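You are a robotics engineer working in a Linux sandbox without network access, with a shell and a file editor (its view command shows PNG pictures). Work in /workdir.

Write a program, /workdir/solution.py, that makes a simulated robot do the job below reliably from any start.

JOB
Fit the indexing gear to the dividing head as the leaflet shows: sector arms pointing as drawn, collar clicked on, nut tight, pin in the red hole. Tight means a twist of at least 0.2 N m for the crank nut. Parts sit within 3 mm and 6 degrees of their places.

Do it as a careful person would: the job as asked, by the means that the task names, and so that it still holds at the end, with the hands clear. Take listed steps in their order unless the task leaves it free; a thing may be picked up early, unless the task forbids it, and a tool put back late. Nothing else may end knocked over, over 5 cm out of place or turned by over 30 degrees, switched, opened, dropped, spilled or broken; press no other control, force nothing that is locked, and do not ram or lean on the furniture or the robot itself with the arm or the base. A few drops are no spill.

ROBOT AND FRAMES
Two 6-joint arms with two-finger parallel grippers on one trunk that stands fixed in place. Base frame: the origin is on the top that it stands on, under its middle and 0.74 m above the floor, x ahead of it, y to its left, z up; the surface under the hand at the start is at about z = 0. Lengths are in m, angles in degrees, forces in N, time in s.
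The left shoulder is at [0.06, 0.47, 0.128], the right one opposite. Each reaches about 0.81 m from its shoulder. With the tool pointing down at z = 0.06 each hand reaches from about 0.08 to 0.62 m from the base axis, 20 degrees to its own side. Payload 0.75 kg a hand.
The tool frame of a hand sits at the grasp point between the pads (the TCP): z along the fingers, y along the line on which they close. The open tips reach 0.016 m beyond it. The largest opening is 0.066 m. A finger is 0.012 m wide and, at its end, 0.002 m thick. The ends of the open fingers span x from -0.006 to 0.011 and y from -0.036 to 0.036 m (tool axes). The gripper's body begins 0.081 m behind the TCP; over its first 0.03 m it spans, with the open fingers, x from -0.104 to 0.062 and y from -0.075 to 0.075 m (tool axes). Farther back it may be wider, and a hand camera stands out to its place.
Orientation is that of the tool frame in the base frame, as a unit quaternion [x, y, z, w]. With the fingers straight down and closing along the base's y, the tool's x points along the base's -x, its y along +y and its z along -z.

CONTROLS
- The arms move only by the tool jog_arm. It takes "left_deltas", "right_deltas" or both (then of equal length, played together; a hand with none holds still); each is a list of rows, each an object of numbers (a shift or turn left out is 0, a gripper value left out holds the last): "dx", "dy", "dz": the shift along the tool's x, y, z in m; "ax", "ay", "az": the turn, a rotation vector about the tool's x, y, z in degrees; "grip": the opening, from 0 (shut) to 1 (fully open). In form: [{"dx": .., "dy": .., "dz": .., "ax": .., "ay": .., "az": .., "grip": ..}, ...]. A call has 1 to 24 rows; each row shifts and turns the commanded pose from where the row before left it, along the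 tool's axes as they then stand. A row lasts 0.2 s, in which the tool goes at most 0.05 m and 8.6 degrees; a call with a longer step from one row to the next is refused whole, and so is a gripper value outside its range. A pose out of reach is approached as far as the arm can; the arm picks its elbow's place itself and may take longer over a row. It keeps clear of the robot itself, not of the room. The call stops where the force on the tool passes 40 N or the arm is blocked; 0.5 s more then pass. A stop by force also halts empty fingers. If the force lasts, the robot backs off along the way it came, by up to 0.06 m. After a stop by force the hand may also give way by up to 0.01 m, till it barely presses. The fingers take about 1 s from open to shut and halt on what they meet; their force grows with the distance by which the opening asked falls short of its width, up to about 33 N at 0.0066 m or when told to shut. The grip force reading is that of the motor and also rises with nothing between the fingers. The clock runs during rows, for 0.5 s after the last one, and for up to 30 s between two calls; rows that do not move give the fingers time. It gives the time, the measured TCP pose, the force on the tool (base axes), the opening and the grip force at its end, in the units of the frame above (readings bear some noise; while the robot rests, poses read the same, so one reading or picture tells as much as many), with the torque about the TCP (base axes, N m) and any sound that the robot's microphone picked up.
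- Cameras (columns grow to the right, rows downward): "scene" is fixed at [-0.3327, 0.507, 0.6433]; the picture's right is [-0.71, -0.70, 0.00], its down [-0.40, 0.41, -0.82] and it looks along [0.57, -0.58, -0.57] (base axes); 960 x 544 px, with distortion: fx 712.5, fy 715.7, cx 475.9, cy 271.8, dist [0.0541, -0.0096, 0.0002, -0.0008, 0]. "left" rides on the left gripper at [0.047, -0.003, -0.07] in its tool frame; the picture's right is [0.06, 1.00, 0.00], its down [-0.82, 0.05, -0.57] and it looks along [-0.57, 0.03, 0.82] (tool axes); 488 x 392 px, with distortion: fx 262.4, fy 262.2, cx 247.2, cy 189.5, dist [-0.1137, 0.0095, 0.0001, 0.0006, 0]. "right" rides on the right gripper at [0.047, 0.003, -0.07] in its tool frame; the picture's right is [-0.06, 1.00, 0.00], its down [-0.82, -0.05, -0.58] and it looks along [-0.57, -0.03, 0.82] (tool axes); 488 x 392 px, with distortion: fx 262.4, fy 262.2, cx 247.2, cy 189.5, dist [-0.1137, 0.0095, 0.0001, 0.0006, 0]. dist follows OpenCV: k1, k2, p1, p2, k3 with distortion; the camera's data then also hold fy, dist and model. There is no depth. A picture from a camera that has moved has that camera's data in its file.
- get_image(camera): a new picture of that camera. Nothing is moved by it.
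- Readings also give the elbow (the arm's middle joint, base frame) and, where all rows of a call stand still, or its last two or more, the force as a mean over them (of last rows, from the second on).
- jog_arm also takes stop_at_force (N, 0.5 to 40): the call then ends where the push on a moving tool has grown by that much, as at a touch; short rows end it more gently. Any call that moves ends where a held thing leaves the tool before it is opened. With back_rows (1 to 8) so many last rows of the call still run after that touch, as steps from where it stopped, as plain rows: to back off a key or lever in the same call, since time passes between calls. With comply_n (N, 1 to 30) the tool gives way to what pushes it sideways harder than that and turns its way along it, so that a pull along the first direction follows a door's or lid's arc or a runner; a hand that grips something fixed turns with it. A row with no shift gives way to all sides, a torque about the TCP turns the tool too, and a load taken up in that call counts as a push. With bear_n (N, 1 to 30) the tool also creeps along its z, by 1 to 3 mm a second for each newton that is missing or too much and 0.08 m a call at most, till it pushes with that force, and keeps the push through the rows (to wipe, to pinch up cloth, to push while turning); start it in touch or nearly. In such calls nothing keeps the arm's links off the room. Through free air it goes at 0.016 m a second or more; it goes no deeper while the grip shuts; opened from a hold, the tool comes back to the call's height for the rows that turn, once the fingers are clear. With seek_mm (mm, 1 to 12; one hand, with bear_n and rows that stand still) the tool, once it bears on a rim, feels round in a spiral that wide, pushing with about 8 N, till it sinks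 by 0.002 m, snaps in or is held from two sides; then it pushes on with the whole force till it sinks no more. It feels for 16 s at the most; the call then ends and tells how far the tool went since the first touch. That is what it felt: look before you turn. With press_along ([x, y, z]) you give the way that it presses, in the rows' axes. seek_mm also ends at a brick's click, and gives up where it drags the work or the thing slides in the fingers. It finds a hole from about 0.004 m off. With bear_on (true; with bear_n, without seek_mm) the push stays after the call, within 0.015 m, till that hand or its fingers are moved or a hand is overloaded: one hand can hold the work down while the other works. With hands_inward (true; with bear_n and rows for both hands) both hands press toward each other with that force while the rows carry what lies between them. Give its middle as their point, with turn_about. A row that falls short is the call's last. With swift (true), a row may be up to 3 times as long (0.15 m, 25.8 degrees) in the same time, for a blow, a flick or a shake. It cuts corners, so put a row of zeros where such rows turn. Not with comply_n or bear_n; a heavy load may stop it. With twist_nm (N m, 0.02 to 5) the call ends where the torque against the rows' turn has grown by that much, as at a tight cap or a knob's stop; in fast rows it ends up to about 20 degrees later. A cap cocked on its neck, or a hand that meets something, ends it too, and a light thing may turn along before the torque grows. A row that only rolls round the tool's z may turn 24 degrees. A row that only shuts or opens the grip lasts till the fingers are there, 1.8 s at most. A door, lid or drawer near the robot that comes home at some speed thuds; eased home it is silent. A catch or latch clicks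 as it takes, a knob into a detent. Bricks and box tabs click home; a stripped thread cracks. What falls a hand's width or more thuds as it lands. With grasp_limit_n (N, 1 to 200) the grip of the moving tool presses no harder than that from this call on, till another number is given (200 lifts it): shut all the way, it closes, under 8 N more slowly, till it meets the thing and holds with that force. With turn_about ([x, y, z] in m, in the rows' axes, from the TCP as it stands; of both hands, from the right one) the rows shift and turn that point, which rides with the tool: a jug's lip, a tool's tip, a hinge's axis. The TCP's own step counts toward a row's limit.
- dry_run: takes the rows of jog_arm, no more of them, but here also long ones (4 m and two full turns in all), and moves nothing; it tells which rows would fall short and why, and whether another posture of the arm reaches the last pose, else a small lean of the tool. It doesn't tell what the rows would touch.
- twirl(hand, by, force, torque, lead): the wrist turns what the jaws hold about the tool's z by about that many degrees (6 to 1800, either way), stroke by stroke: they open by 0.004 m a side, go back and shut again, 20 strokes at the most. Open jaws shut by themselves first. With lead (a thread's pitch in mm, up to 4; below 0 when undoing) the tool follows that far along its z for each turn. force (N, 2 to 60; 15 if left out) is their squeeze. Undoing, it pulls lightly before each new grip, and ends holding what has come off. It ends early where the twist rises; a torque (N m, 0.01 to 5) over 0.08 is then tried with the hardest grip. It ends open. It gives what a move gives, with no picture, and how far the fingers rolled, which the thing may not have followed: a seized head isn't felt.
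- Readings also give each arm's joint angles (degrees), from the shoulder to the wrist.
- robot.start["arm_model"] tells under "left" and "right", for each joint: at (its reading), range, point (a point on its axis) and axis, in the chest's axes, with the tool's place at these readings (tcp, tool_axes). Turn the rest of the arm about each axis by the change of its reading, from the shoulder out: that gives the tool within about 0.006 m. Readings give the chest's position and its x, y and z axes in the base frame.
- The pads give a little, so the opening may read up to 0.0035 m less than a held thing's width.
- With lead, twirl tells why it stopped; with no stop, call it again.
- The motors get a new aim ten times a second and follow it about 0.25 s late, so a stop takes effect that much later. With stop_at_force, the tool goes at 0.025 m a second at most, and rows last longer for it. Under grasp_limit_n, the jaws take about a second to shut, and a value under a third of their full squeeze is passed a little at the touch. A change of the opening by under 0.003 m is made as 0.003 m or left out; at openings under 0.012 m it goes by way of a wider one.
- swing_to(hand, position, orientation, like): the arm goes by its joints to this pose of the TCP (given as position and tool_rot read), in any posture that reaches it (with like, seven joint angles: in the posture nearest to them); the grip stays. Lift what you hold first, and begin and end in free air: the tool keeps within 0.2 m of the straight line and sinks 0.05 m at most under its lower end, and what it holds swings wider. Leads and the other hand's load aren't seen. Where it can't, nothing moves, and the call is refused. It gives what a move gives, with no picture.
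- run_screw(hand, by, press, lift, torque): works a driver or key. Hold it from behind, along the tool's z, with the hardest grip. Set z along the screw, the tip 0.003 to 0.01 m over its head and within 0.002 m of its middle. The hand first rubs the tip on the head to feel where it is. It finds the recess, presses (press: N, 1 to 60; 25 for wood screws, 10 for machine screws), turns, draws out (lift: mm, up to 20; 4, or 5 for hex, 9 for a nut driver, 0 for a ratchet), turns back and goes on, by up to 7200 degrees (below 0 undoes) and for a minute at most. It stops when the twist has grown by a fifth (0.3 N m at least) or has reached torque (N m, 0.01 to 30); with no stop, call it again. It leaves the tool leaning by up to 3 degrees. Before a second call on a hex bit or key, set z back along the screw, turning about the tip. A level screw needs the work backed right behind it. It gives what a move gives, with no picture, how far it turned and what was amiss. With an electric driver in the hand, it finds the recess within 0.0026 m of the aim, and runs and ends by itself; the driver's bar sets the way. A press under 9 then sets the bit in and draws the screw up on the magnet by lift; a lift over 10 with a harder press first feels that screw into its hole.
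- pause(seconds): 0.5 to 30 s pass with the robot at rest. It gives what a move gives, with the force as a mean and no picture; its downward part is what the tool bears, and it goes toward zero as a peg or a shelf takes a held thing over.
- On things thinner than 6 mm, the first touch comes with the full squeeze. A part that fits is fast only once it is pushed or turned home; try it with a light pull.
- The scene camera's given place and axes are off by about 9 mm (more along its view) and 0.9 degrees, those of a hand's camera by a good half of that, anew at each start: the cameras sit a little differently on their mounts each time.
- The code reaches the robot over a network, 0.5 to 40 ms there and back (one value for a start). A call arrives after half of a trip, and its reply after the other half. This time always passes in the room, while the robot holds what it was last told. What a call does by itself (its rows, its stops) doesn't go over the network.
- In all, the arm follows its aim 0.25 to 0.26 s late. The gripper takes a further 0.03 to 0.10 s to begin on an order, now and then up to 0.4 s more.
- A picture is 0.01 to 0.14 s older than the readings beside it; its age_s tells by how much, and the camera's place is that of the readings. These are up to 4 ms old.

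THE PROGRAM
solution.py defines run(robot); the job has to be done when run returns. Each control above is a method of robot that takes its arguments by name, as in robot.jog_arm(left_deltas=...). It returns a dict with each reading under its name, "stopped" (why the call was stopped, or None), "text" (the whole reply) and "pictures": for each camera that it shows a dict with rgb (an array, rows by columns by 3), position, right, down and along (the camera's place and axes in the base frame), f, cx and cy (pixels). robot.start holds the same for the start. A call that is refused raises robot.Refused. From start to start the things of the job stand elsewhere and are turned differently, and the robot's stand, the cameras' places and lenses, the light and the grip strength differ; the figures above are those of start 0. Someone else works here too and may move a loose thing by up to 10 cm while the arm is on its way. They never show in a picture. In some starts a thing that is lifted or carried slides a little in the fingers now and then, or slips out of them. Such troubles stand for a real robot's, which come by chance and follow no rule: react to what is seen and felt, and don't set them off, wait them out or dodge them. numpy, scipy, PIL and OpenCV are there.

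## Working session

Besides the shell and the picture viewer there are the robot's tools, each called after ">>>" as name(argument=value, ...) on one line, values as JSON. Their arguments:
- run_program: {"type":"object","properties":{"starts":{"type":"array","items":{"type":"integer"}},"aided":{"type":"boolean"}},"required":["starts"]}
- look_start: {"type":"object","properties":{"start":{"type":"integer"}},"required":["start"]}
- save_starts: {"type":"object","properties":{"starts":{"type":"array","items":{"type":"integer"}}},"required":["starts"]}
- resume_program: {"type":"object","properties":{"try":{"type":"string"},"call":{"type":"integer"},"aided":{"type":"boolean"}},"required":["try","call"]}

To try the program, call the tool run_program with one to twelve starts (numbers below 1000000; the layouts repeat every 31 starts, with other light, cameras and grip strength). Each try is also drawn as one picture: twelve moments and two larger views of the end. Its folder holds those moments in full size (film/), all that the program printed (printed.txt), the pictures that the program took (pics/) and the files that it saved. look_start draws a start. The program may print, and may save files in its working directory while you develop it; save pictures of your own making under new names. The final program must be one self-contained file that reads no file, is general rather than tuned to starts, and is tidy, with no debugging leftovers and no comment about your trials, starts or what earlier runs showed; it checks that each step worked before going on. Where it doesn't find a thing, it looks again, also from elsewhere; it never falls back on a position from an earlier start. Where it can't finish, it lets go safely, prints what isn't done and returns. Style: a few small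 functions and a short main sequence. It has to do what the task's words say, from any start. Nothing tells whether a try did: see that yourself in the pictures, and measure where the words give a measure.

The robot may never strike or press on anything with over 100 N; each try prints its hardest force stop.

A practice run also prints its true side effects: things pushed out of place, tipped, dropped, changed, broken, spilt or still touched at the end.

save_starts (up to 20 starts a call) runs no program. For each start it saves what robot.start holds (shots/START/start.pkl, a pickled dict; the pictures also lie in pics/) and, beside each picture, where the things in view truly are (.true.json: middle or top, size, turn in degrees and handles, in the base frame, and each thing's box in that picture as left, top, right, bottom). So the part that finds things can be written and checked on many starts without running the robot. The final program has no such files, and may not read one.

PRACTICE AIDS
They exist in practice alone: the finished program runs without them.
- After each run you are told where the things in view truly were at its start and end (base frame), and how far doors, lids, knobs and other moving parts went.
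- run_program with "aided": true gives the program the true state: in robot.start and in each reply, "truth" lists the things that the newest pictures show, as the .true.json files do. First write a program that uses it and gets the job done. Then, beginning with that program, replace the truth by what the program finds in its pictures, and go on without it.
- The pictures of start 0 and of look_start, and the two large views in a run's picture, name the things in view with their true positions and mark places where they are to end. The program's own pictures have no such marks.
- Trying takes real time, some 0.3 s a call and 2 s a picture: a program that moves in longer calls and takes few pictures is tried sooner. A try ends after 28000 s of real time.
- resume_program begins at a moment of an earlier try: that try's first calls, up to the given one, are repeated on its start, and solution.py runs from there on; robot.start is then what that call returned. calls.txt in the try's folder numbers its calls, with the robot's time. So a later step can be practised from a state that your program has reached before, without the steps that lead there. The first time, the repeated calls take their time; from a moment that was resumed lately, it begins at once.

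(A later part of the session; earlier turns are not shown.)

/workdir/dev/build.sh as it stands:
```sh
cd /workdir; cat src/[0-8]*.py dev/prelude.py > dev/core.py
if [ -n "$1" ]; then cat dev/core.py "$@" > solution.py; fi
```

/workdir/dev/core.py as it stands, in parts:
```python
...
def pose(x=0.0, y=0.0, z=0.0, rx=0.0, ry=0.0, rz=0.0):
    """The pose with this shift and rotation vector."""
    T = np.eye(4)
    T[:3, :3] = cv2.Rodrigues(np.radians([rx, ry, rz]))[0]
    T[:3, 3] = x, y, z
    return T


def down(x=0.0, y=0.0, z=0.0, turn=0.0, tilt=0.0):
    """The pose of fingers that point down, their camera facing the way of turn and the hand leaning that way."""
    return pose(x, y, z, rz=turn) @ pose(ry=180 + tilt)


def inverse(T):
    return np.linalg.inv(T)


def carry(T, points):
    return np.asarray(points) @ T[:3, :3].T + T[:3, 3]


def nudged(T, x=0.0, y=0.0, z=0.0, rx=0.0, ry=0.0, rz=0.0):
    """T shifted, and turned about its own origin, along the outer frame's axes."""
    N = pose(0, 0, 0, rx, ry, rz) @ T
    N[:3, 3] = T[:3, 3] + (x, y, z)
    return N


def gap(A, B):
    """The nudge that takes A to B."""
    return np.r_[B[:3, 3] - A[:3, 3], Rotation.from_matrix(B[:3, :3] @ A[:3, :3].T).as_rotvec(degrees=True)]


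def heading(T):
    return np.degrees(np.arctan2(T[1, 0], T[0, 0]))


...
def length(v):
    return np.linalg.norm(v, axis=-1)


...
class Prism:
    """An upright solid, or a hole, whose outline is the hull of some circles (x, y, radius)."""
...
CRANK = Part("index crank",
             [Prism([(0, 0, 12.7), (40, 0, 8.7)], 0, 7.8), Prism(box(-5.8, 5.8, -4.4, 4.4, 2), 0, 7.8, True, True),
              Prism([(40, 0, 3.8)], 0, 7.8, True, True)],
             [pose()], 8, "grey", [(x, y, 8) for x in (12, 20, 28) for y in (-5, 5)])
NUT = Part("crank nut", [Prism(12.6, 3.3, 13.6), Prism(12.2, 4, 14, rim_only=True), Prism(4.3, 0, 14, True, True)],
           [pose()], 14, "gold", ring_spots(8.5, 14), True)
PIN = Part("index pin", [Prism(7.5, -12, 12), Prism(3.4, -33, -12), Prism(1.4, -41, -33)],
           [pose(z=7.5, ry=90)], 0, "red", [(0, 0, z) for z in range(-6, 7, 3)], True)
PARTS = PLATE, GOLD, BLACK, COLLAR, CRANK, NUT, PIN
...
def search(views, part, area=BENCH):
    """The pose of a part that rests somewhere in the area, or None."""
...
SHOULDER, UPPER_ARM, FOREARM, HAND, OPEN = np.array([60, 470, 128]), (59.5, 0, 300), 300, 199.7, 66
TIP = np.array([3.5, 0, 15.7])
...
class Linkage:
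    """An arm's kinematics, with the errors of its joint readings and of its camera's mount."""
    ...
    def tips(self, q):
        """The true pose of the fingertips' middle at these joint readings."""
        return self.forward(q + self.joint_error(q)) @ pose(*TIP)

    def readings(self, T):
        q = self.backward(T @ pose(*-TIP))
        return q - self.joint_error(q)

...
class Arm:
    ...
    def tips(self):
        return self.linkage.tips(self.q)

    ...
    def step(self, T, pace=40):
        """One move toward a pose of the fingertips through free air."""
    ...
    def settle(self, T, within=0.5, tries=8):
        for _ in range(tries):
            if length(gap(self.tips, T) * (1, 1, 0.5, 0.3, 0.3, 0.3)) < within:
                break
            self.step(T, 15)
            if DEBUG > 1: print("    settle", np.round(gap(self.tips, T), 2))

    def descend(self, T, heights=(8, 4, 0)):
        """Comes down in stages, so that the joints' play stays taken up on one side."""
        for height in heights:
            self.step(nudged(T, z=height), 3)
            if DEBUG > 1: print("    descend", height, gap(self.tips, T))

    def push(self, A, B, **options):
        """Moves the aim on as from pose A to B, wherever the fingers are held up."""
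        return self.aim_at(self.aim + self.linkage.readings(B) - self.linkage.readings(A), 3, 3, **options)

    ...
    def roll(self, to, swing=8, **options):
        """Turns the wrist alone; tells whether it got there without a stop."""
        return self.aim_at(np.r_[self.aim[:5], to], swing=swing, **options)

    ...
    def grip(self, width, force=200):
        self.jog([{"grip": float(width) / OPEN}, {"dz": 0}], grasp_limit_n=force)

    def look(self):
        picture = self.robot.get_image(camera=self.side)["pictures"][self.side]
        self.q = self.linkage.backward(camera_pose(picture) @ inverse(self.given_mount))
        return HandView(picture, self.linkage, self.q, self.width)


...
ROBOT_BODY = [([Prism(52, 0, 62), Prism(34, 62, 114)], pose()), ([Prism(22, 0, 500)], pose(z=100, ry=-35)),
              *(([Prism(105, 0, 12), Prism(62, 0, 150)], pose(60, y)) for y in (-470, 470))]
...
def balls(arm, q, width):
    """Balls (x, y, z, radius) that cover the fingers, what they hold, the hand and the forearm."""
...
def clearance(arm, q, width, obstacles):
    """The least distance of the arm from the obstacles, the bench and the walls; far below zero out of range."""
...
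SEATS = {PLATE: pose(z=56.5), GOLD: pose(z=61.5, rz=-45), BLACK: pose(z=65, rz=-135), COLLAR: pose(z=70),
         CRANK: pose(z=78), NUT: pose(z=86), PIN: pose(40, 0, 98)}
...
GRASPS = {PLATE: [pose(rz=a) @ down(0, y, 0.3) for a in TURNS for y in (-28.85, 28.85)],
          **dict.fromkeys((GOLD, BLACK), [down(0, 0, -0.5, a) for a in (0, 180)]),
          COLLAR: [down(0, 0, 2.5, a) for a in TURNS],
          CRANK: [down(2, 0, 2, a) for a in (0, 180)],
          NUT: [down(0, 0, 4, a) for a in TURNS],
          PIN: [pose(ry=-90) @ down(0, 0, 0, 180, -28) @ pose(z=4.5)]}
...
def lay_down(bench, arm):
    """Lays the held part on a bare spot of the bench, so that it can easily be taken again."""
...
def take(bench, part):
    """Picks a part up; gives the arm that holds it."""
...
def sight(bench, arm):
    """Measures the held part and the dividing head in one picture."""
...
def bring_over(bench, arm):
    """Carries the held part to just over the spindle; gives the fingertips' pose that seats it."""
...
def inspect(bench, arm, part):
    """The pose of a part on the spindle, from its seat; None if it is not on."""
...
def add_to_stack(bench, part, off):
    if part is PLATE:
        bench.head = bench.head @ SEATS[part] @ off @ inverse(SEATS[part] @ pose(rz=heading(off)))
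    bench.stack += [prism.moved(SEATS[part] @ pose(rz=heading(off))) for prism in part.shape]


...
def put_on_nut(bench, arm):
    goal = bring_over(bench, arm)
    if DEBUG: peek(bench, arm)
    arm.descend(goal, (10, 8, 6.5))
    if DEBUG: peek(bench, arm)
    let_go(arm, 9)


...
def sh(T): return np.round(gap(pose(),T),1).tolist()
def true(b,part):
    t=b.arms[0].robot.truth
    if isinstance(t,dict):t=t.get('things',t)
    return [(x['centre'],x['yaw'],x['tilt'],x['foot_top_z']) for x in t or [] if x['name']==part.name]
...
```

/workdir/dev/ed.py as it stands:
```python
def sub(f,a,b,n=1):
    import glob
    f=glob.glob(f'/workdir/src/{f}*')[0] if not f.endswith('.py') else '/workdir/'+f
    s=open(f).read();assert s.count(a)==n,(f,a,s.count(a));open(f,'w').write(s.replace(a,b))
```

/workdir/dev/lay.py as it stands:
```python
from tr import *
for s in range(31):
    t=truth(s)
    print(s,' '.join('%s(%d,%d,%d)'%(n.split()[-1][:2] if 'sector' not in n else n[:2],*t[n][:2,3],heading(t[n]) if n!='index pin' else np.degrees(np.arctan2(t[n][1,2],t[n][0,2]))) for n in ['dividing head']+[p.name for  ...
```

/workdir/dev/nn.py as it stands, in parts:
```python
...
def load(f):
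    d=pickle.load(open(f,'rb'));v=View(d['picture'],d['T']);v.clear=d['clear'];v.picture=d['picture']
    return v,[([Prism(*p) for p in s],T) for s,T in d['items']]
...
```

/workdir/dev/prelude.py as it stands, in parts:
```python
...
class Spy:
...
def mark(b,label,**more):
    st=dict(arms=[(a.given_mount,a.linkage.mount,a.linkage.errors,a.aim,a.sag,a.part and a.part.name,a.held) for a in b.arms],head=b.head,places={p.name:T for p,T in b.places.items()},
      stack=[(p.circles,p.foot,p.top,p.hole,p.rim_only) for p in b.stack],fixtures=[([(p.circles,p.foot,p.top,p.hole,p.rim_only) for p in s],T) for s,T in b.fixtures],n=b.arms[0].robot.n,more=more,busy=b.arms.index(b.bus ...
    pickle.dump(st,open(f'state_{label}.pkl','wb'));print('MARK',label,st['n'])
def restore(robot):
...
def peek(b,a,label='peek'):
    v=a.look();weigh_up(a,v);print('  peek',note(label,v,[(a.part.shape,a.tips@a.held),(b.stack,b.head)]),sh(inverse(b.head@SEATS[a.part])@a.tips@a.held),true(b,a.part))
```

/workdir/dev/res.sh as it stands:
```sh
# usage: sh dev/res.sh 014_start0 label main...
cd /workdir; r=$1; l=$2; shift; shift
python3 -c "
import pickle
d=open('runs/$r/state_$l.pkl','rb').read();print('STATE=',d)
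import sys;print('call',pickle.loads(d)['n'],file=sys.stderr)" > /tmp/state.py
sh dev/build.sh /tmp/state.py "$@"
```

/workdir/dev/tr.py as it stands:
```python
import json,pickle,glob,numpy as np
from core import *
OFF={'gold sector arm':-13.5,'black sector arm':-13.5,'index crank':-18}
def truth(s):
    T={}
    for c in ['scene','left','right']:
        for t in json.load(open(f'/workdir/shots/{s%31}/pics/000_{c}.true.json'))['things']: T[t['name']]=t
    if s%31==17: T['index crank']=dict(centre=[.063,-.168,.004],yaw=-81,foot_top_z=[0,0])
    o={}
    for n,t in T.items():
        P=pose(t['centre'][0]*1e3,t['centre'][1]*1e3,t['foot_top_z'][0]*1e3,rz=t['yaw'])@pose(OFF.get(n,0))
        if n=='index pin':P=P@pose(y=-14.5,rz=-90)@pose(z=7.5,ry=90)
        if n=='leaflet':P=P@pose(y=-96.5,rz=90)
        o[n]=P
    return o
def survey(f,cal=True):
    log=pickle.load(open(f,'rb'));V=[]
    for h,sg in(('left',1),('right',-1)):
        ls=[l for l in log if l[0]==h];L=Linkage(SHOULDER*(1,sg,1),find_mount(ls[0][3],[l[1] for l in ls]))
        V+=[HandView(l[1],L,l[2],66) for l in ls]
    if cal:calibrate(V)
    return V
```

View /workdir/start0/pics/000_scene.png

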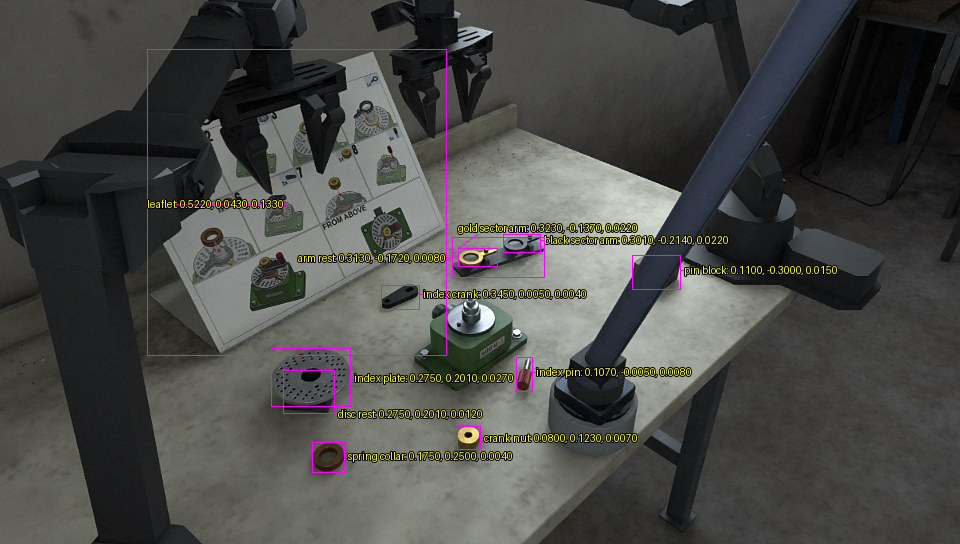

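```bash
cd /workdir && cat > /tmp/k.py <<'E'
from core import *
import re
from scipy.optimize import minimize
d=pickle.load(open('runs/028_start0/dry.pkl','rb'))
d=[(T,t) for T,t in d if 'joint' not in t]
L=Linkage(SHOULDER,pose())
class A: part=None;linkage=L
y=np.array(['body' in t for T,t in d])
B=np.array([balls(A,L.readings(T),66) for T,t in d])
print(B.shape,y.sum())
# distance of each ball to the vertical axis
groups={'rail':slice(0,72),'cam1':slice(72,73),'cam2':slice(73,75),'wrist':slice(75,76),'fing':slice(76,86),'fore':slice(86,92)}
R=length(B[...,:2])-B[...,3]
m=R.min(1);k=R.argmin(1);z=B[np.arange(len(B)),k,2]
def g(k): return [n for n,s in groups.items() if s.start<=k<s.stop][0]
for n in groups:
    idx=[i for i in range(len(d)) if g(k[i])==n]
    print(n,'blocked',sorted([(int(m[i]),int(z[i]),int(1000*float(re.search(r'short by ([\d.]+)',d[i][1])[1]))) for i in idx if y[i]])[::-1][:25])
    print(n,'free',sorted([(int(m[i]),int(z[i])) for i in idx if not y[i]])[:30])
c=np.array([clearance(A,L.readings(T),66,ROBOT_BODY) for T,t in d])
print(np.sort(c[y])[::-1][:30],np.sort(c[~y])[:30])
E
./py /tmp/k.py; ./py dev/lay.py | head -40
```

```text
(686, 92, 4) 95
rail blocked [(33, 134, 6), (29, 166, 11), (29, 142, 9), (28, 100, 15), (25, 111, 3), (24, 141, 8), (24, 105, 5), (23, 135, 24), (21, 160, 9), (21, 154, 5), (21, 119, 12), (20, 170, 32), (18, 137, 3), (16, 160, 5), (16, 144, 6), (16, 127, 9), (15, 154, 5), (15, 135, 27), (14, 227, 9), (13, 167, 9), (13, 148, 26), (9, 230, 8), (9, 204, 6), (6, 254, 9), (6, 214, 59)]
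rail free [(-5, 205), (-4, 234), (-2, 176), (-2, 188), (-1, 211), (-1, 243), (-1, 247), (0, 184), (0, 252), (2, 170), (2, 188), (2, 233), (3, 172), (3, 246), (4, 168), (4, 188), (6, 243), (7, 187), (7, 205), (7, 205), (8, 203), (8, 228), (8, 242), (8, 247), (8, 256), (9, 192), (9, 208), (10, 177), (10, 203), (10, 224)]
cam1 blocked [(36, 138, 15), (34, 128, 3), (26, 106, 5), (22, 100, 9)]
cam1 free [(-3, 218), (10, 237), (14, 179), (17, 222), (18, 145), (20, 205), (23, 194), (25, 205), (26, 119), (27, 188), (27, 190), (30, 172), (31, 142), (33, 156), (33, 230), (35, 203), (37, 163), (37, 240), (38, 181), (38, 201), (39, 185), (39, 203), (41, 218), (42, 167), (42, 170), (42, 216), (43, 206), (44, 124), (44, 182), (44, 202)]
cam2 blocked [(38, 177, 11), (28, 245, 6), (27, 236, 37), (24, 137, 11), (19, 213, 10), (18, 171, 19), (16, 157, 28), (15, 235, 15), (14, 287, 8), (8, 200, 20), (0, 266, 49), (0, 239, 57), (0, 212, 6), (-1, 193, 6), (-4, 200, 27), (-5, 236, 23), (-7, 221, 46), (-8, 220, 40), (-9, 198, 40), (-10, 213, 25), (-11, 262, 26), (-11, 259, 9), (-16, 268, 22), (-16, 261, 4), (-22, 255, 5)]
cam2 free [(-26, 208), (-23, 275), (-20, 267), (-20, 285), (-19, 215), (-15, 254), (-13, 287), (-7, 197), (-7, 290), (-5, 201), (-5, 249), (-5, 262), (-3, 226), (-2, 249), (0, 211), (2, 213), (2, 225), (4, 222), (6, 203), (6, 211), (6, 263), (7, 201), (8, 253), (10, 204), (10, 206), (11, 254), (13, 266), (14, 228), (15, 145), (16, 204)]
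wrist blocked [(-29, 245, 21)]
wrist free []
fing blocked [(22, 82, 17), (17, 58, 28), (16, 108, 18), (16, 62, 30), (5, 164, 12), (-1, 159, 12), (-2, 147, 12), (-3, 166, 15)]
fing free [(-7, 199), (30, 202), (34, 192), (41, 97), (41, 184), (42, 144), (43, 176), (47, 132), (47, 152), (48, 112), (50, 194), (52, 186), (57, 118)]
fore blocked [(13, 215, 68), (8, 319, 36), (7, 224, 23), (6, 340, 25), (2, 323, 11), (1, 290, 46), (1, 254, 68), (-1, 330, 11), (-2, 282, 58), (-3, 236, 24), (-10, 339, 24), (-10, 325, 17), (-11, 313, 8), (-12, 304, 60), (-13, 275, 84), (-16, 296, 3), (-17, 327, 41), (-18, 298, 47), (-20, 335, 17), (-25, 312, 64), (-40, 341, 3), (-40, 299, 79)]
fore free [(-22, 357), (-12, 293), (-10, 306), (-8, 298), (-8, 340), (-2, 305), (0, 299), (0, 325), (1, 232), (5, 270), (6, 226), (7, 257), (7, 276), (7, 334), (9, 269), (11, 262), (12, 256), (13, 236), (13, 311), (16, 230), (17, 274), (18, 232), (18, 260), (18, 324), (19, 268), (19, 327), (21, 243), (21, 251), (24, 295), (24, 354)]
[31.  27.7 21.8 19.6 15.2 14.  13.2 11.3 11.  11.  10.4  9.4  8.   7.9  7.3  7.1  6.7  6.3  5.9  5.8  4.7  4.1  3.6  3.4  3.2  2.8  1.2  1.2  1.   0.9] [-14.3 -14.  -13.2 -12.9 -12.3 -11.7 -11.5 -11.4 -11.3 -11.1 -10.9 -10.3 -10.2 -10.1  -9.7  -9.6  -9.1  -9.   -8.6  -8.4  -8.3  -8.2  -8.1  -8.1  -7.8  -7.4  -6.8  -6.8  -6.8  -6.7]
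0 pl(275,201,-17) go(326,-124,-106) bl(304,-201,-106) co(175,250,20) cr(344,-12,87) nu(80,123,-113) pi(99,7,122)
1 pl(209,210,-93) go(283,-115,-91) bl(282,-195,-91) co(230,320,-86) cr(187,-360,-28) nu(275,40,-145) pi(293,-39,-134)
2 pl(232,265,-37) go(236,-199,-100) bl(223,-277,-100) co(262,158,105) cr(299,-223,44) nu(176,118,48) pi(171,-138,-102)
3 pl(236,185,-71) go(260,-111,-57) bl(303,-179,-57) co(228,351,-49) cr(309,3,-163) nu(159,298,-55) pi(264,-361,-130)
4 pl(314,237,-79) go(286,-219,-70) bl(314,-294,-70) co(359,80,14) cr(80,-90,-99) nu(48,165,-54) pi(223,-155,51)
5 pl(292,233,-68) go(315,-155,-123) bl(271,-222,-123) co(52,191,-13) cr(204,156,-108) nu(136,308,136) pi(4,-276,74)
6 pl(275,133,-76) go(194,-189,-81) bl(206,-268,-81) co(165,215,-91) cr(95,-98,105) nu(132,272,67) pi(52,-178,-128)
7 pl(212,227,-87) go(176,-106,-76) bl(196,-183,-76) co(301,258,173) cr(274,77,123) nu(37,226,108) pi(40,-223,103)
8 pl(235,274,-75) go(263,-203,-123) bl(220,-271,-123) co(292,-31,-92) cr(211,156,-42) nu(36,210,127) pi(16,-192,145)
9 pl(212,176,-24) go(327,-194,-115) bl(293,-267,-115) co(118,187,87) cr(101,-184,20) nu(57,90,48) pi(97,-103,11)
10 pl(206,253,-62) go(268,-204,-70) bl(296,-279,-70) co(291,143,20) cr(127,-130,-99) nu(276,-9,51) pi(181,-249,-85)
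11 pl(155,264,-25) go(198,-112,-77) bl(216,-190,-77) co(85,71,-82) cr(53,-195,102) nu(213,135,7) pi(135,-79,-156)
12 pl(290,143,-57) go(322,-210,-94) bl(316,-290,-94) co(6,121,134) cr(116,-207,132) nu(161,342,-172) pi(211,-344,-74)
13 pl(293,197,-50) go(344,-158,-88) bl(347,-238,-88) co(98,-54,-89) cr(306,88,160) nu(179,164,-133) pi(50,-116,17)
14 pl(315,153,-81) go(261,-210,-70) bl(288,-285,-70) co(304,20,16) cr(19,-288,-97) nu(183,119,95) pi(33,-110,-94)
15 pl(313,132,-68) go(194,-128,-126) bl(147,-193,-126) co(120,141,61) cr(353,-35,-23) nu(-1,249,-93) pi(329,-150,56)
16 pl(128,213,-19) go(254,-229,-88) bl(256,-309,-88) co(291,-14,-124) cr(379,-154,-179) nu(306,92,-14) pi(194,-129,-142)
17 pl(207,205,-34) go(241,-210,-103) bl(223,-288,-103) co(285,88,-94) cr(60,-150,-81) nu(27,241,-146) pi(87,-179,-4)
18 pl(189,238,-58) go(279,-198,-110) bl(252,-273,-110) co(6,-159,26) cr(178,-147,-125) nu(58,232,-56) pi(271,-25,89)
19 pl(228,205,-38) go(266,-175,-56) bl(311,-241,-56) co(338,83,115) cr(63,131,114) nu(58,273,131) pi(30,-160,-133)
20 pl(308,150,-23) go(351,-182,-97) bl(341,-261,-97) co(326,46,-98) cr(300,-46,-10) nu(108,115,-79) pi(209,-124,145)
21 pl(191,-183,163) go(39,191,86) bl(45,271,86) co(288,124,-119) cr(133,154,133) nu(309,35,29) pi(300,324,173)
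22 pl(286,243,-88) go(152,-118,-65) bl(187,-190,-65) co(37,192,19) cr(49,-218,-29) nu(92,228,-157) pi(285,-48,-87)
23 pl(131,160,-90) go(183,-222,-92) bl(180,-302,-92) co(285,121,156) cr(285,-157,-37) nu(283,178,127) pi(273,-40,71)
24 pl(275,133,-77) go(346,-197,-85) bl(352,-276,-85) co(352,-6,1) cr(119,-96,172) nu(145,133,-169) pi(211,-201,126)
25 pl(211,154,-26) go(315,-185,-92) bl(313,-265,-92) co(52,176,-57) cr(118,-158,58) nu(338,-57,-104) pi(26,-239,-155)
26 pl(197,252,-56) go(194,-129,-66) bl(227,-202,-66) co(290,158,54) cr(49,-130,57) nu(175,122,-32) pi(338,-280,-130)
27 pl(154,275,-17) go(313,-97,-75) bl(334,-174,-75) co(8,129,119) cr(317,-3,91) nu(185,183,162) pi(232,-139,64)
28 pl(165,210,-41) go(182,-107,-86) bl(187,-187,-86) co(289,295,78) cr(31,-171,21) nu(53,307,-36) pi(53,-89,38)
29 pl(209,168,-64) go(283,-88,-109) bl(257,-164,-109) co(287,151,-78) cr(326,-325,141) nu(207,312,-112) pi(19,-199,-17)
30 pl(236,212,-41) go(319,-214,-72) bl(343,-290,-72) co(4,83,-63) cr(219,-343,88) nu(167,347,54) pi(331,-25,-9)
```

```bash
cd /workdir && cat > /tmp/k.py <<'E'
from core import *
import re
from scipy.optimize import minimize
d=pickle.load(open('runs/028_start0/dry.pkl','rb'))
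d=[(T,t) for T,t in d if 'joint' not in t]
L=Linkage(SHOULDER,pose())
class A: part=None;linkage=L
y=np.array(['body' in t for T,t in d])
# add boundary points
Ts=[T for T,t in d]
bd=[]
for T,t in d:
    if 'body' in t:
        s=1000*float(re.search(r'short by ([\d.]+)',t)[1]);az=np.degrees(np.arctan2(T[1,3],T[0,3]))
        bd.append(nudged(T,*carry(pose(rz=min(az,60)),(s,0,0))))
B=np.array([balls(A,L.readings(T),66) for T in Ts]);Bb=np.array([balls(A,L.readings(T),66) for T in bd])
gi=np.r_[[0]*72,1,2,3,4,[5]*10,6,7,7,7,7,7]
names='rail cam1 cam2a cam2b wrist fing fore0 fore'.split()
def dist(p,B):
    r0,h0,r1,h1,r2,z0,t=p[:7];add=p[7:][gi]
    c=B[...,:3];rad=length(c[...,:2])
    def cyl(r,h): return np.hypot(np.maximum(rad-r,0),np.maximum(c[...,2]-h,0))+np.minimum(np.maximum(rad-r,c[...,2]-h),0)
    u=np.array([-np.sin(np.radians(t)),0,np.cos(np.radians(t))]);e=c-(0,0,z0);s=np.maximum(e@u,0)
    D=np.stack([cyl(r0,h0),cyl(r1,h1),length(e-s[...,None]*u)-r2],-1)-(B[...,3]+add)[...,None]
    return D
p0=np.r_[52,62,34,114,22,100,35,np.zeros(8)]
def res(p):
    f=dist(p,B[~y]).min((1,2));b=dist(p,Bb).min((1,2))
    return np.r_[np.minimum(f,0),b-1,(p-p0)*0.1]
r=least_squares(res,p0,loss='soft_l1',f_scale=2);p=r.x;print(p)
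D=dist(p,Bb);b=D.min((1,2));k=D.min(2).argmin(1);w=D.min(1).argmin(1)
print([(round(b[i]),names[gi[k[i]]],int(w[i])) for i in np.argsort(-b)[:25]])
D=dist(p,B[~y]);b=D.min((1,2));k=D.min(2).argmin(1);w=D.min(1).argmin(1)
print([(round(b[i]),names[gi[k[i]]],int(w[i])) for i in np.argsort(b)[:25]])
E
./py /tmp/k.py
```

```text
[ 64.2  71.   43.9 105.5  30.8 102.2  19.8 -14.6 -13.9  -8.6 -13.6  -7.4 -17.1 -32.    0. ]
[(7, 'cam2b', 2), (7, 'fing', 0), (6, 'rail', 2), (6, 'fing', 1), (6, 'cam2b', 2), (6, 'fing', 0), (5, 'rail', 2), (5, 'fing', 0), (5, 'fing', 0), (5, 'wrist', 2), (5, 'fing', 0), (4, 'cam2b', 2), (4, 'rail', 2), (4, 'cam2b', 2), (4, 'rail', 2), (4, 'cam2b', 2), (4, 'cam2b', 2), (4, 'fing', 0), (4, 'rail', 2), (3, 'cam2b', 2), (3, 'fing', 0), (3, 'cam1', 2), (3, 'fing', 0), (3, 'rail', 2), (3, 'cam2b', 2)]
[(-8, 'cam2b', 2), (-5, 'cam1', 1), (-5, 'fing', 0), (-2, 'rail', 1), (-2, 'fing', 0), (-2, 'cam2b', 2), (-2, 'rail', 2), (-2, 'fing', 0), (-2, 'fing', 0), (-1, 'rail', 2), (-1, 'fing', 0), (-1, 'fing', 0), (-1, 'fing', 0), (-1, 'fing', 0), (0, 'cam2b', 2), (0, 'fing', 0), (0, 'cam1', 2), (0, 'rail', 2), (0, 'rail', 2), (0, 'cam2b', 2), (0, 'cam2b', 2), (0, 'fing', 0), (0, 'fing', 1), (0, 'cam2b', 2), (1, 'fing', 1)]
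```

```bash
cd /workdir && grep -n -B8 -A8 "pop" runs/027_start0/printed.txt | cut -c1-330; python3 - <<'E'
import json,glob
f=sorted(glob.glob('/workdir/shots/0/pics/*scene*.true.json'))[0]
d=json.load(open(f));print(json.dumps(d)[:2500])
E
```

```text
80-  grasp [ 0.8  0.2 -0.3 -0.4  0.3  0.2]
81-MARK pin_held 655
82-  over [ 54.2  46.3  62.6  48.6 109.9  58.8] -4
83-  held [ 0.2 -0.1  0.7 -0.   0.5  0.5] 0.73 14.3
84-  head [ 0.8 -0.3  0.  -0.2 -0.  -0.3] 0.71
85-  sight 25
86-  held [-0.   0.1  0.1 -0.3  0.1  0.2] 0.7 14.3
87-  peek 26 [0.5, -0.5, 32.6, -0.1, -0.5, -90.3] [([0.19, -0.031, 0.117], -62.0, 1, [0.091, 0.144])]
88:   [666 jog_arm] heard: pop
89-  held [-0.  -0.3 -0.1  0.8 -0.3  0.6] 0.75 14.3
90-  peek 27 [-0.1, 0.1, 19.0, -0.6, -0.2, -90.1] [([0.19, -0.029, 0.104], -62.0, 2, [0.077, 0.131])]
91-  head [-1.1 -1.  -0.1 -0.6 -0.1  0.3] 0.75
92-  inspect 28 [0.3, 0.6, 16.2, -4.5, 1.0, -0.1] 0.48 [([0.186, -0.033, 0.099], -48.0, 13, [0.071, 0.127])]
93-the index pin was not found
94-  head [ 0.1 -0.4  0.  -0.2 -0.1 -0. ] 0.79
95-  inspect 29 [2.5, -2.0, 8.9, -1.6, 2.2, -14.6] 0.87 [([0.188, -0.031, 0.087], -48.0, 4, [0.06, 0.115])]
96-Traceback (most recent call last):
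{"time_s": 0.0, "things": [{"name": "index plate", "centre": [0.275, 0.201, 0.027], "size": [0.093, 0.093, 0.005], "yaw": -17.0, "tilt": 0, "foot_top_z": [0.024, 0.029], "box": [271, 348, 350, 406]}, {"name": "gold sector arm", "centre": [0.323, -0.137, 0.022], "size": [0.065, 0.038, 0.011], "yaw": -106.0, "tilt": 0, "foot_top_z": [0.016, 0.027], "box": [458, 248, 497, 266]}, {"name": "black sector arm", "centre": [0.301, -0.214, 0.022], "size": [0.065, 0.038, 0.011], "yaw": -106.0, "tilt": 0, "foot_top_z": [0.016, 0.027], "box": [503, 234, 540, 252]}, {"name": "index crank", "centre": [0.345, 0.005, 0.004], "size": [0.062, 0.026, 0.008], "yaw": 87.0, "tilt": 0, "foot_top_z": [0.0, 0.008], "box": [381, 285, 419, 309]}, {"name": "index pin", "centre": [0.107, -0.005, 0.008], "size": [0.015, 0.015, 0.053], "yaw": -148.0, "tilt": 90, "foot_top_z": [0.0, 0.015], "box": [516, 357, 532, 391]}, {"name": "spring collar", "centre": [0.175, 0.25, 0.004], "size": [0.034, 0.034, 0.008], "yaw": 20.0, "tilt": 0, "foot_top_z": [0.0, 0.008], "box": [312, 442, 344, 472]}, {"name": "crank nut", "centre": [0.08, 0.123, 0.007], "size": [0.026, 0.026, 0.014], "yaw": -113.0, "tilt": 0, "foot_top_z": [0.0, 0.014], "box": [457, 426, 480, 449]}, {"name": "arm rest", "centre": [0.313, -0.172, 0.008], "size": [0.15, 0.034, 0.016], "yaw": -106.0, "tilt": 0, "foot_top_z": [0.0, 0.016], "box": [452, 237, 544, 277]}, {"name": "disc rest", "centre": [0.275, 0.201, 0.012], "size": [0.066, 0.056, 0.024], "yaw": -52.0, "tilt": 0, "foot_top_z": [0.0, 0.024], "box": [283, 370, 334, 413]}, {"name": "leaflet", "centre": [0.522, 0.043, 0.133], "size": [0.42, 0.193, 0.265], "yaw": -88.0, "tilt": 0, "foot_top_z": [0.0, 0.265], "box": [147, 49, 446, 355]}, {"name": "pin block", "centre": [0.11, -0.3, 0.015], "size":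 [0.05, 0.05, 0.03], "yaw": -90.0, "tilt": 0, "foot_top_z": [0.0, 0.03], "box": [632, 255, 680, 289]}]}
```

```bash
cd /workdir && cat > /tmp/e.py <<'E'
from ed import sub
sub('50','''            if reply["stopped"]:''','''            if reply["stopped"] or "out of reach" in self.text:''')
sub('55','''([Prism(52, 0, 62), Prism(34, 62, 114)], pose()), ([Prism(22, 0, 500)], pose(z=100, ry=-35)),''','''([Prism(53, 0, 70), Prism(34, 70, 114)], pose()), ([Prism(23, 0, 500)], pose(z=100, ry=-20)),''')
E
./py /tmp/e.py; cat >> dev/prelude.py <<'E'
def alltrue(b):
    t=b.arms[0].robot.truth
    if isinstance(t,dict):t=t.get('things',t)
    return ' '.join('%s(%d,%d,%d|%d,%d)'%(x['name'].split()[0 if 'sector' in x['name'] else 1][:3],*[round(1000*c) for c in x['centre']],x['yaw'],x['tilt']) for x in t or [] if x['name'] in [p.name for p in PARTS] and x['centre'][2]>0.05)
E
cat > dev/m2.py <<'E'
def run(robot):
    b,more=restore(Spy(robot))
    a=take(b,PIN)
    if length(gap(inverse(a.held), GRASPS[PIN][0])[3:]) > 12:
        lay_down(b,a);a=take(b,PIN)
    mark(b,'pin_held',done=6)
    goal=bring_over(b,a);peek(b,a);print(alltrue(b))
    mark(b,'pin_over',done=6,goal=goal)
E
sh dev/res.sh 026_start0 6 dev/m2.py
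```

```text
call 432
```

>>> resume_program(try="026_start0", call=432, aided=true)

```text
start 0: the program crashed; ended at 707 s after 3 calls; force stops 0; side effects: none; picture: runs/029_start0/film.png
truly, at the start (base frame, m): index plate middle [0.275, 0.201, 0.027], turned -17.0 degrees; gold sector arm middle [0.323, -0.137, 0.022], turned -106.0 degrees; black sector arm middle [0.301, -0.214, 0.022], turned -106.0 degrees; index crank middle [0.345, 0.005, 0.004], turned 87.0 degrees; index pin middle [0.107, -0.005, 0.008], turned -148.0 degrees; spring collar middle [0.175, 0.25, 0.004], turned 20.0 degrees; crank nut middle [0.08, 0.123, 0.007], turned -113.0 degrees; arm rest middle [0.313, -0.172, 0.008], turned -106.0 degrees; disc rest middle [0.275, 0.201, 0.012], turned -52.0 degrees; leaflet middle [0.522, 0.043, 0.133], turned -88.0 degrees; pin block middle [0.11, -0.3, 0.015], turned -90.0 degrees
truly, at the end (base frame, m): index plate middle [0.19, 0.01, 0.059], turned -89.0 degrees; gold sector arm middle [0.18, 0.0, 0.067], turned -135.0 degrees; black sector arm middle [0.18, 0.019, 0.071], turned 135.0 degrees; index crank middle [0.191, -0.008, 0.082], turned -87.0 degrees; index pin middle [0.107, -0.005, 0.008], turned -148.0 degrees; spring collar middle [0.19, 0.01, 0.074], turned -11.0 degrees; crank nut middle [0.19, 0.01, 0.094], turned 102.0 degrees; pin block middle [0.11, -0.3, 0.015], turned -90.0 degrees; arm rest middle [0.313, -0.172, 0.008], turned -106.0 degrees; disc rest middle [0.275, 0.201, 0.012], turned -52.0 degrees
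take index pin left [-87.9  34.5  80.2   6.7  71.7 -46.1] 10 6.8
   [435 jog_arm] left hand out of reach, approached as far as the arm can: row 7 (row 7: the arm would meet the robot's body; short by 0.012 m and 6.0 degrees)
  stop [-92.  45.  60.   4.  88. -55.] [-95.  14. 110.  13.  61.  -4.]
Traceback (most recent call last):
  File "solution.py", line 1144, in run
    a=take(b,PIN)
  File "solution.py", line 877, in take
    if close_in(bench, arm, part, grasp):
       ~~~~~~~~^^^^^^^^^^^^^^^^^^^^^^^^^
  File "solution.py", line 845, in close_in
    bench.reach(arm, nudged(bench.places[part] @ grasp, z=HOVER))
    ~~~~~~~~~~~^^^^^^^^^^^^^^^^^^^^^^^^^^^^^^^^^^^^^^^^^^^^^^^^^^
  File "solution.py", line 756, in reach
    self.go(arm, goal, **options)
    ~~~~~~~^^^^^^^^^^^^^^^^^^^^^^
  File "solution.py", line 751, in go
    arm.step(T, 20 if arm.part else 40)
    ~~~~~~~~^^^^^^^^^^^^^^^^^^^^^^^^^^^
  File "solution.py", line 600, in step
    raise Trouble(f"the {self.side} arm was stopped on its way")
<run_path>.Trouble: the left arm was stopped on its way
```

```bash
cd /workdir && tail -32 runs/026_start0/printed.txt | cut -c1-250; tail -5 runs/029_start0/calls.txt | cut -c1-400
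```

```text
the left arm was stopped on its way
  head [ 0.2 -0.2  0.  -0.  -0.1  0. ] 0.71
  inspect 25 [0.1, -0.3, 6.9, -1.9, -0.8, 0.3] 0.16 [([0.107, -0.005, 0.008], -148.0, 90, [0.0, 0.015])]
take index pin left [-92.2  19.4 111.   32.2  29.3 -57.6] 28 -28.6
   [535 jog_arm] stopped in row 5 (left hand): the force on the tool passed its limit at 43 N (the readings are from after the stop); the commanded pose is now the measured one
  stop [-83.  21.  85.  16.  60. -22.] [-92.  12. 109.  27.  36. -51.]
the left arm was stopped on its way
  head [ 0.1 -0.   0.  -0.  -0.   0. ] 0.71
  inspect 26 [0.4, -0.5, 5.6, -1.8, -1.9, 0.1] 0.18 [([0.107, -0.005, 0.008], -148.0, 90, [0.0, 0.015])]
take index pin left [-92.2  19.4 111.   32.2  29.3 -57.6] 28 -28.6
   [541 jog_arm] stopped in row 7 (left hand): the force on the tool passed its limit at 40 N (the readings are from after the stop); the commanded pose is now the measured one
  stop [-86.  13.  99.  24.  46. -35.] [-93.  11. 110.  27.  35. -51.]
the left arm was stopped on its way
  head [-0.   0.3 -0.1 -0.  -0.   0. ] 0.69
  inspect 27 [0.4, -0.3, 5.3, -1.8, -1.9, 0.1] 0.15 [([0.107, -0.005, 0.008], -148.0, 90, [0.0, 0.015])]
take index pin left [-92.2  19.4 111.   32.2  29.3 -57.6] 28 -28.6
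   [546 jog_arm] stopped in row 5 (left hand): the force on the tool passed its limit at 40 N (the readings are from after the stop); the commanded pose is now the measured one
  stop [-83.  21.  85.  16.  60. -22.] [-92.  12. 109.  27.  36. -51.]
the left arm was stopped on its way
  head [-0.  -0.3  0.1  0.1  0.1  0. ] 0.7
  inspect 28 [0.3, -0.3, 5.5, -1.6, -1.6, 0.1] 0.16 [([0.107, -0.005, 0.008], -148.0, 90, [0.0, 0.015])]
Traceback (most recent call last):
  File "solution.py", line 1099, in run
    if k>=more.get('done',0): fit_part(b,p);mark(b,str(k+1),done=k+1)
                              ~~~~~~~~^^^^^
  File "solution.py", line 1046, in fit_part
    raise Trouble(f"the {part.name} is not in its place")
<run_path>.Trouble: the index pin is not in its place
431 710.7 s jog_arm
432 702.2 s get_image
433 703.3 s pause
434 705.6 s jog_arm
435 707.5 s jog_arm
```

View /workdir/runs/029_start0/film.png

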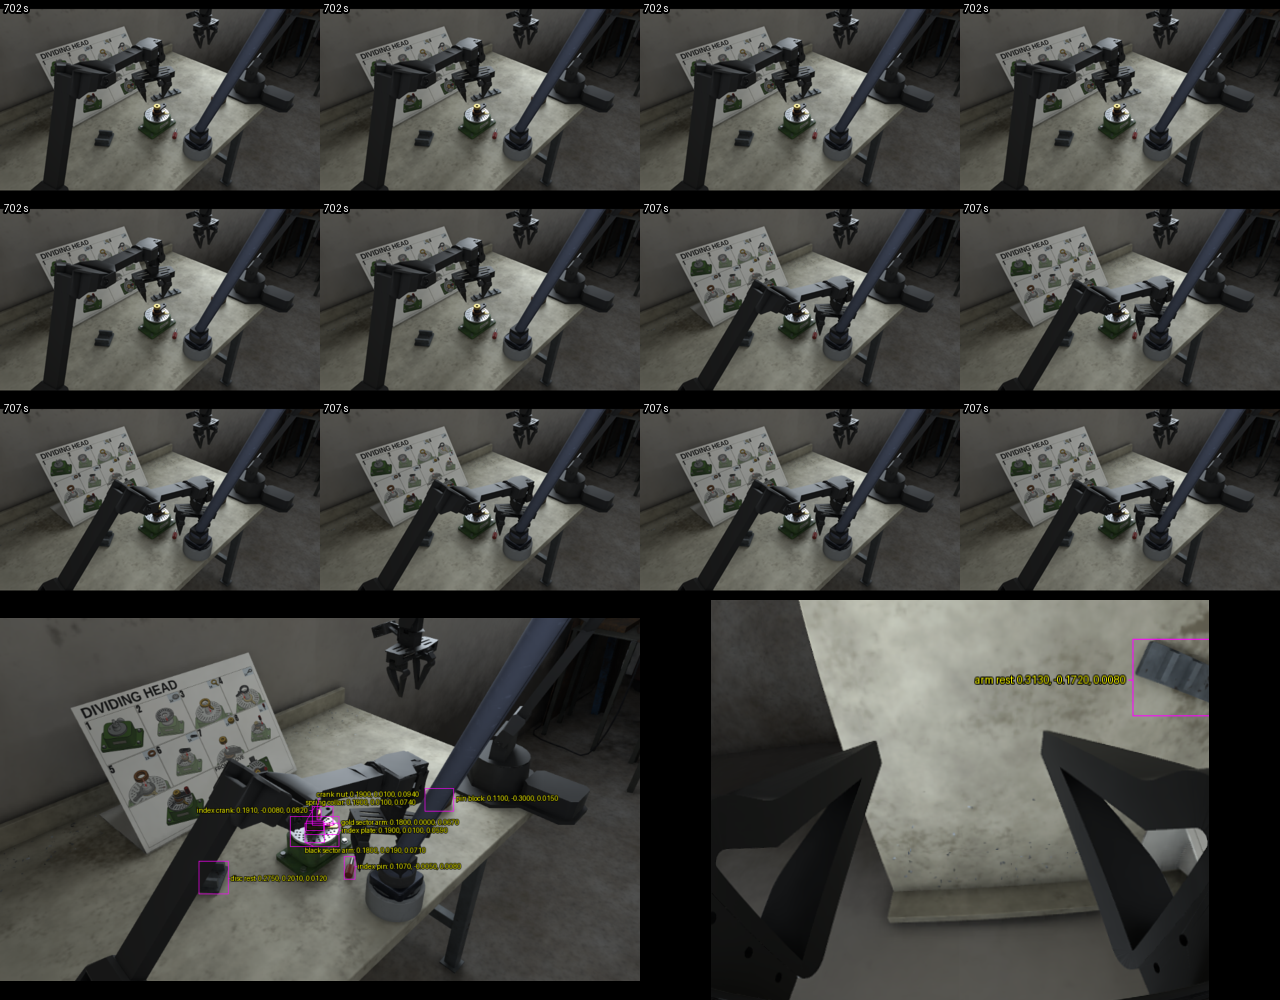

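```bash
cd /workdir && grep -n -E "^(on|tight)|twist|MARK" runs/026_start0/printed.txt | cut -c1-260
```

```text
17:on [0.1, -0.4, 86.7] 129.1 130.0 23.0 0.17] (-11.0, 0, [0.092, 0.106])
18:on [-0.0, -0.6, 86.7] 128.9 130.0 23.6 0.27] (90.0, 0, [0.092, 0.106])
19:on [0.2, 0.3, 88.0] 129.3 130.0 24.5 0.03] (-168.0, 0, [0.091, 0.105])
20:on [0.4, 0.8, 88.4] 129.4 130.0 24.5 0.04] (-66.0, 0, [0.09, 0.104])
21:on [-0.1, -0.2, 89.1] 128.9 130.0 24.7 0.09] (37.0, 0, [0.089, 0.103])
22:on [0.3, 0.4, 87.7] 128.9 130.0 24.9 0.02] (140.0, 0, [0.088, 0.102])
23:on [-0.1, -0.5, 87.7] 128.8 130.0 24.5 0.08] (-114.0, 0, [0.087, 0.101])
26:on [-1.8, 1.8, 86.5] -114.3 -114.3 24.5 -0.1] (-127.0, 0, [0.087, 0.101])
27:MARK nut_down 380
28:tight [-1.7, 1.9, 86.4] -113.8 -112.8 24.5 0.09] (-128.0, 0, [0.087, 0.101])
29:tight [-1.8, 1.9, 86.5] -112.1 -111.3 24.5 0.04] (-129.0, 0, [0.087, 0.101])
30:tight [-1.5, 1.9, 86.5] -110.8 -109.8 24.5 0.07] (-130.0, 0, [0.087, 0.101])
31:tight [-1.4, 2.1, 86.5] -109.2 -108.3 24.5 0.1] (-132.0, 0, [0.087, 0.101])
32:tight [-1.6, 2.1, 86.6] -107.5 -106.8 24.5 0.09] (-134.0, 0, [0.087, 0.101])
35:on [-0.3, -0.8, 86.6] 129.6 130.0 24.7 0.08] (-33.0, 0, [0.086, 0.1])
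38:on [-0.2, 0.5, 88.1] -57.6 -57.6 24.5 -0.18] (-104.0, 0, [0.086, 0.1])
39:MARK nut_down 417
40:tight [-0.2, 0.4, 88.1] -57.6 -56.1 24.5 0.13] (-104.0, 0, [0.086, 0.1])
41:tight [0.1, 0.7, 88.3] -56.6 -54.6 24.5 0.25] (-104.0, 0, [0.086, 0.1])
42:tight [0.1, 0.6, 88.2] -55.2 -53.1 24.5 0.28] (-106.0, 0, [0.086, 0.1])
43:tight [0.0, 0.2, 88.1] -53.7 -51.6 24.5 0.29] (-106.0, 0, [0.086, 0.1])
44:tight [-0.2, 0.4, 88.4] -52.5 -50.1 24.5 0.33] (-106.0, 0, [0.086, 0.1])
47:MARK 6 432
```

```bash
cd /workdir && cat > dev/m2.py <<'E'
def run(robot):
    b,more=restore(Spy(robot));bench=b
    arm=a=take(b,NUT);put_on_nut(b,a)
    def tell(l):
        t=[x for x in arm.text.split("\n") if ("ft_torque" in x or 'finger_force' in x) and arm.side in x];arm.look();print(l, sh(inverse(bench.head) @ arm.tips @ pose(-TIP[0]))[:3], round(arm.q[5],1), round(arm.aim[5]-arm.q[5],1), round(arm.width,1), [x.split()[-1] for x in t], true(bench, NUT)[0][1:],true(bench,CRANK)[0][1])
    done=False
    for k in range(12):
        arm.grip(36)
        arm.roll(-130)
        goal = bench.head @ down(0, 0, 89 if k>2 else 92, heading(inverse(bench.head) @ arm.tips) + 180) @ pose(TIP[0])
        arm.settle(goal, 0.9, 4)
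        arm.grip(0)
        for to in ([130] if k<7 else range(-120,131,10)):
            arm.roll(to,5)
            if arm.aim[5]-arm.q[5]>1.7: done=True;break
        tell('on')
        if done:break
    for k in range(8):
        arm.roll(arm.aim[5] + 4,2); tell("tight")
    arm.grip(36)
    off=inspect(b,a,NUT);add_to_stack(b,NUT,off);mark(b,'6',done=6)
    a=take(b,PIN)
    if length(gap(inverse(a.held), GRASPS[PIN][0])[3:]) > 12:
        lay_down(b,a);a=take(b,PIN)
    mark(b,'pin_held',done=6)
    goal=bring_over(b,a);peek(b,a);print(alltrue(b))
    mark(b,'pin_over',done=6,goal=goal)
E
sh dev/res.sh 023_start0 5 dev/m2.py
```

```text
call 261
```

>>> resume_program(try="023_start0", call=261, aided=true)

```text
start 0: the program ran to its end; ended at 733 s after 229 calls; force stops 0; side effects: dv pin is still touched; picture: runs/030_start0/film.png
truly, at the start (base frame, m): index plate middle [0.275, 0.201, 0.027], turned -17.0 degrees; gold sector arm middle [0.323, -0.137, 0.022], turned -106.0 degrees; black sector arm middle [0.301, -0.214, 0.022], turned -106.0 degrees; index crank middle [0.345, 0.005, 0.004], turned 87.0 degrees; index pin middle [0.107, -0.005, 0.008], turned -148.0 degrees; spring collar middle [0.175, 0.25, 0.004], turned 20.0 degrees; crank nut middle [0.08, 0.123, 0.007], turned -113.0 degrees; arm rest middle [0.313, -0.172, 0.008], turned -106.0 degrees; disc rest middle [0.275, 0.201, 0.012], turned -52.0 degrees; leaflet middle [0.522, 0.043, 0.133], turned -88.0 degrees; pin block middle [0.11, -0.3, 0.015], turned -90.0 degrees
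truly, at the end (base frame, m): index plate middle [0.19, 0.01, 0.059], turned -89.0 degrees; gold sector arm middle [0.18, 0.0, 0.067], turned -135.0 degrees; black sector arm middle [0.18, 0.019, 0.071], turned 135.0 degrees; index crank middle [0.189, -0.008, 0.082], turned -92.0 degrees; index pin middle [0.19, -0.03, 0.117], turned -74.0 degrees; spring collar middle [0.19, 0.01, 0.074], turned -11.0 degrees; crank nut middle [0.19, 0.01, 0.093], turned -123.0 degrees; arm rest middle [0.313, -0.172, 0.008], turned -106.0 degrees; disc rest middle [0.275, 0.201, 0.012], turned -52.0 degrees; pin block middle [0.11, -0.3, 0.015], turned -90.0 degrees; leaflet middle [0.522, 0.043, 0.133], turned -88.0 degrees
', '33.6'] (33.0, 0, [0.089, 0.103]) -91.0
on [-0.2, -1.4, 87.6] 129.5 0.5 24.9 ['0.07]', '33.5'] (134.0, 0, [0.088, 0.102]) -91.0
on [-0.1, -1.0, 87.8] 129.6 0.4 24.9 ['0.06]', '32.5'] (-125.0, 0, [0.087, 0.101]) -91.0
on [0.2, -0.4, 87.5] 129.5 0.5 24.5 ['0.09]', '33.0'] (-23.0, 0, [0.086, 0.1]) -91.0
on [-0.7, -0.9, 89.8] -22.6 2.6 24.9 ['0.46]', '32.6'] (-121.0, 0, [0.086, 0.1]) -91.0
tight [-1.2, -1.2, 89.7] -18.4 2.4 24.5 ['0.42]', '32.6'] (-121.0, 0, [0.086, 0.1]) -91.0
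tight [-2.2, -1.5, 89.5] -14.0 2.0 24.5 ['0.42]', '33.2'] (-122.0, 0, [0.086, 0.1]) -92.0
tight [-2.8, -1.5, 89.7] -10.2 2.2 24.5 ['0.43]', '33.2'] (-122.0, 0, [0.086, 0.1]) -92.0
tight [-2.5, -1.2, 89.9] -5.0 1.0 24.7 ['0.21]', '33.0'] (-122.0, 0, [0.086, 0.1]) -92.0
tight [-2.0, -0.7, 90.0] -1.9 1.9 24.5 ['0.34]', '32.5'] (-123.0, 0, [0.086, 0.1]) -92.0
tight [-1.2, -0.3, 89.9] 2.4 1.6 24.5 ['0.27]', '33.0'] (-123.0, 0, [0.086, 0.1]) -92.0
tight [-0.7, -0.2, 89.9] 6.3 1.7 24.5 ['0.23]', '33.0'] (-123.0, 0, [0.086, 0.1]) -92.0
tight [-0.5, -0.1, 90.0] 10.0 2.0 24.5 ['0.35]', '32.7'] (-123.0, 0, [0.086, 0.1]) -92.0
  head [ 0.3  0.1 -0.2  0.2 -0.4 -0.1] 0.82
  inspect 7 [0.4, 0.0, 1.3, -0.3, -4.2, -3.9] 0.87 [([0.19, 0.01, 0.093], -123.0, 0, [0.086, 0.1])]
MARK 6 426
take index pin left [-87.9  34.5  80.2   6.7  71.7 -46.1] 10 6.8
  close 8 [ 0.8 -0.5  0.  -0.  -0.  -0.5] 0.7
  close 9 [ 0.2  0.2  0.  -0.  -0.  -0.1] 0.7
  close 10 [-0.2  0.2  0.  -0.  -0.  -0. ] 0.67
  held [ 0.4  0.5  0.1 -0.   1.1 -6.4] 0.53 14.4
  grasp [-0.1  1.3 -0.6  6.5  0.1 -0. ]
  lay down [170.0, 130.0, 7.5, -46.7, 80.9, 46.7]
take index pin left [-58.7   7.7 129.8 -44.3  35.7  99.6] 28 25.1
  close 12 [-0.5 -1.2 -0.   0.1 -0.1  4.7] 0.49
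take index pin left [-60.4   5.8 132.6 -45.5  29.8  90.9] 28 25.5
  close 13 [-0.2 -0.6 -0.   0.1 -0.1 -0.7] 0.67
  close 14 [-0.2 -0.2 -0.   0.2 -0.1 -0. ] 0.73
  close 15 [ 0.2 -0.2  0.   0.  -0.1 -0.2] 0.77
  held [ 0.4 -0.3 -0.1 -0.6  0.2 -1. ] 0.8 14.3
  grasp [ 0.3  0.1 -1.3  0.9  0.3  0. ]
MARK pin_held 479
  over [-55.6  46.7  61.5 -57.1  95.7 -60.1] -4
  held [ 0.3 -0.2  0.7 -0.4  0.   0.8] 0.62 14.3
  head [ 0.  -0.6  0.9  0.   0.1  0.1] 0.86
  sight 17
  held [-0.  -0.1  0.  -0.3 -0.1  1.1] 0.7 14.3
  peek 18 [-0.1, -0.3, 32.3, 0.8, -0.4, -75.9] [([0.19, -0.03, 0.117], -74.0, 0, [0.091, 0.144])]
pla(190,10,59|-89,0) gol(180,0,67|-135,0) bla(180,19,71|135,0) cra(189,-8,82|-92,0) pin(190,-30,117|-74,0) col(190,10,74|-11,0) nut(190,10,93|-123,0)
MARK pin_over 490
```

```bash
cd /workdir; cat > dev/m2.py <<'E'
def thread(arm, goal, rim):
    for k in range(20):
        spot = nudged(goal, *carry(pose(rz=137.5 * k), (0.25 * np.sqrt(k), 0, rim)))
        arm.step(nudged(spot,z=4),3)
        arm.settle(nudged(spot, z=2), 0.7, 3)
        arm.step(spot, 3)
        g=gap(spot,arm.tips)[:3]
        arm.push(spot,nudged(spot,z=-4))
        print('   peck',k,g,gap(goal,arm.tips)[:3])
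        if arm.tips[2, 3] < spot[2, 3] - 2.5: return
def run(robot):
    b,more=restore(Spy(robot));a=b.busy;goal=more['goal']
    for rep in range(4):
        thread(a,goal,21);peek(b,a)
        a.descend(goal,(14,10,7));peek(b,a)
        for z in (4,1,-1):
            a.descend(goal,[z]);print(gap(goal,a.tips))
        peek(b,a);print(alltrue(b))
        a.descend(goal,(8,16,26,34))
        sight(b,a);goal=b.head@SEATS[PIN]@pose(rz=heading(inverse(b.head@SEATS[PIN])@a.tips@a.held))@inverse(a.held)
E
sh dev/res.sh 030_start0 pin_over dev/m2.py
```

```text
call 490
```

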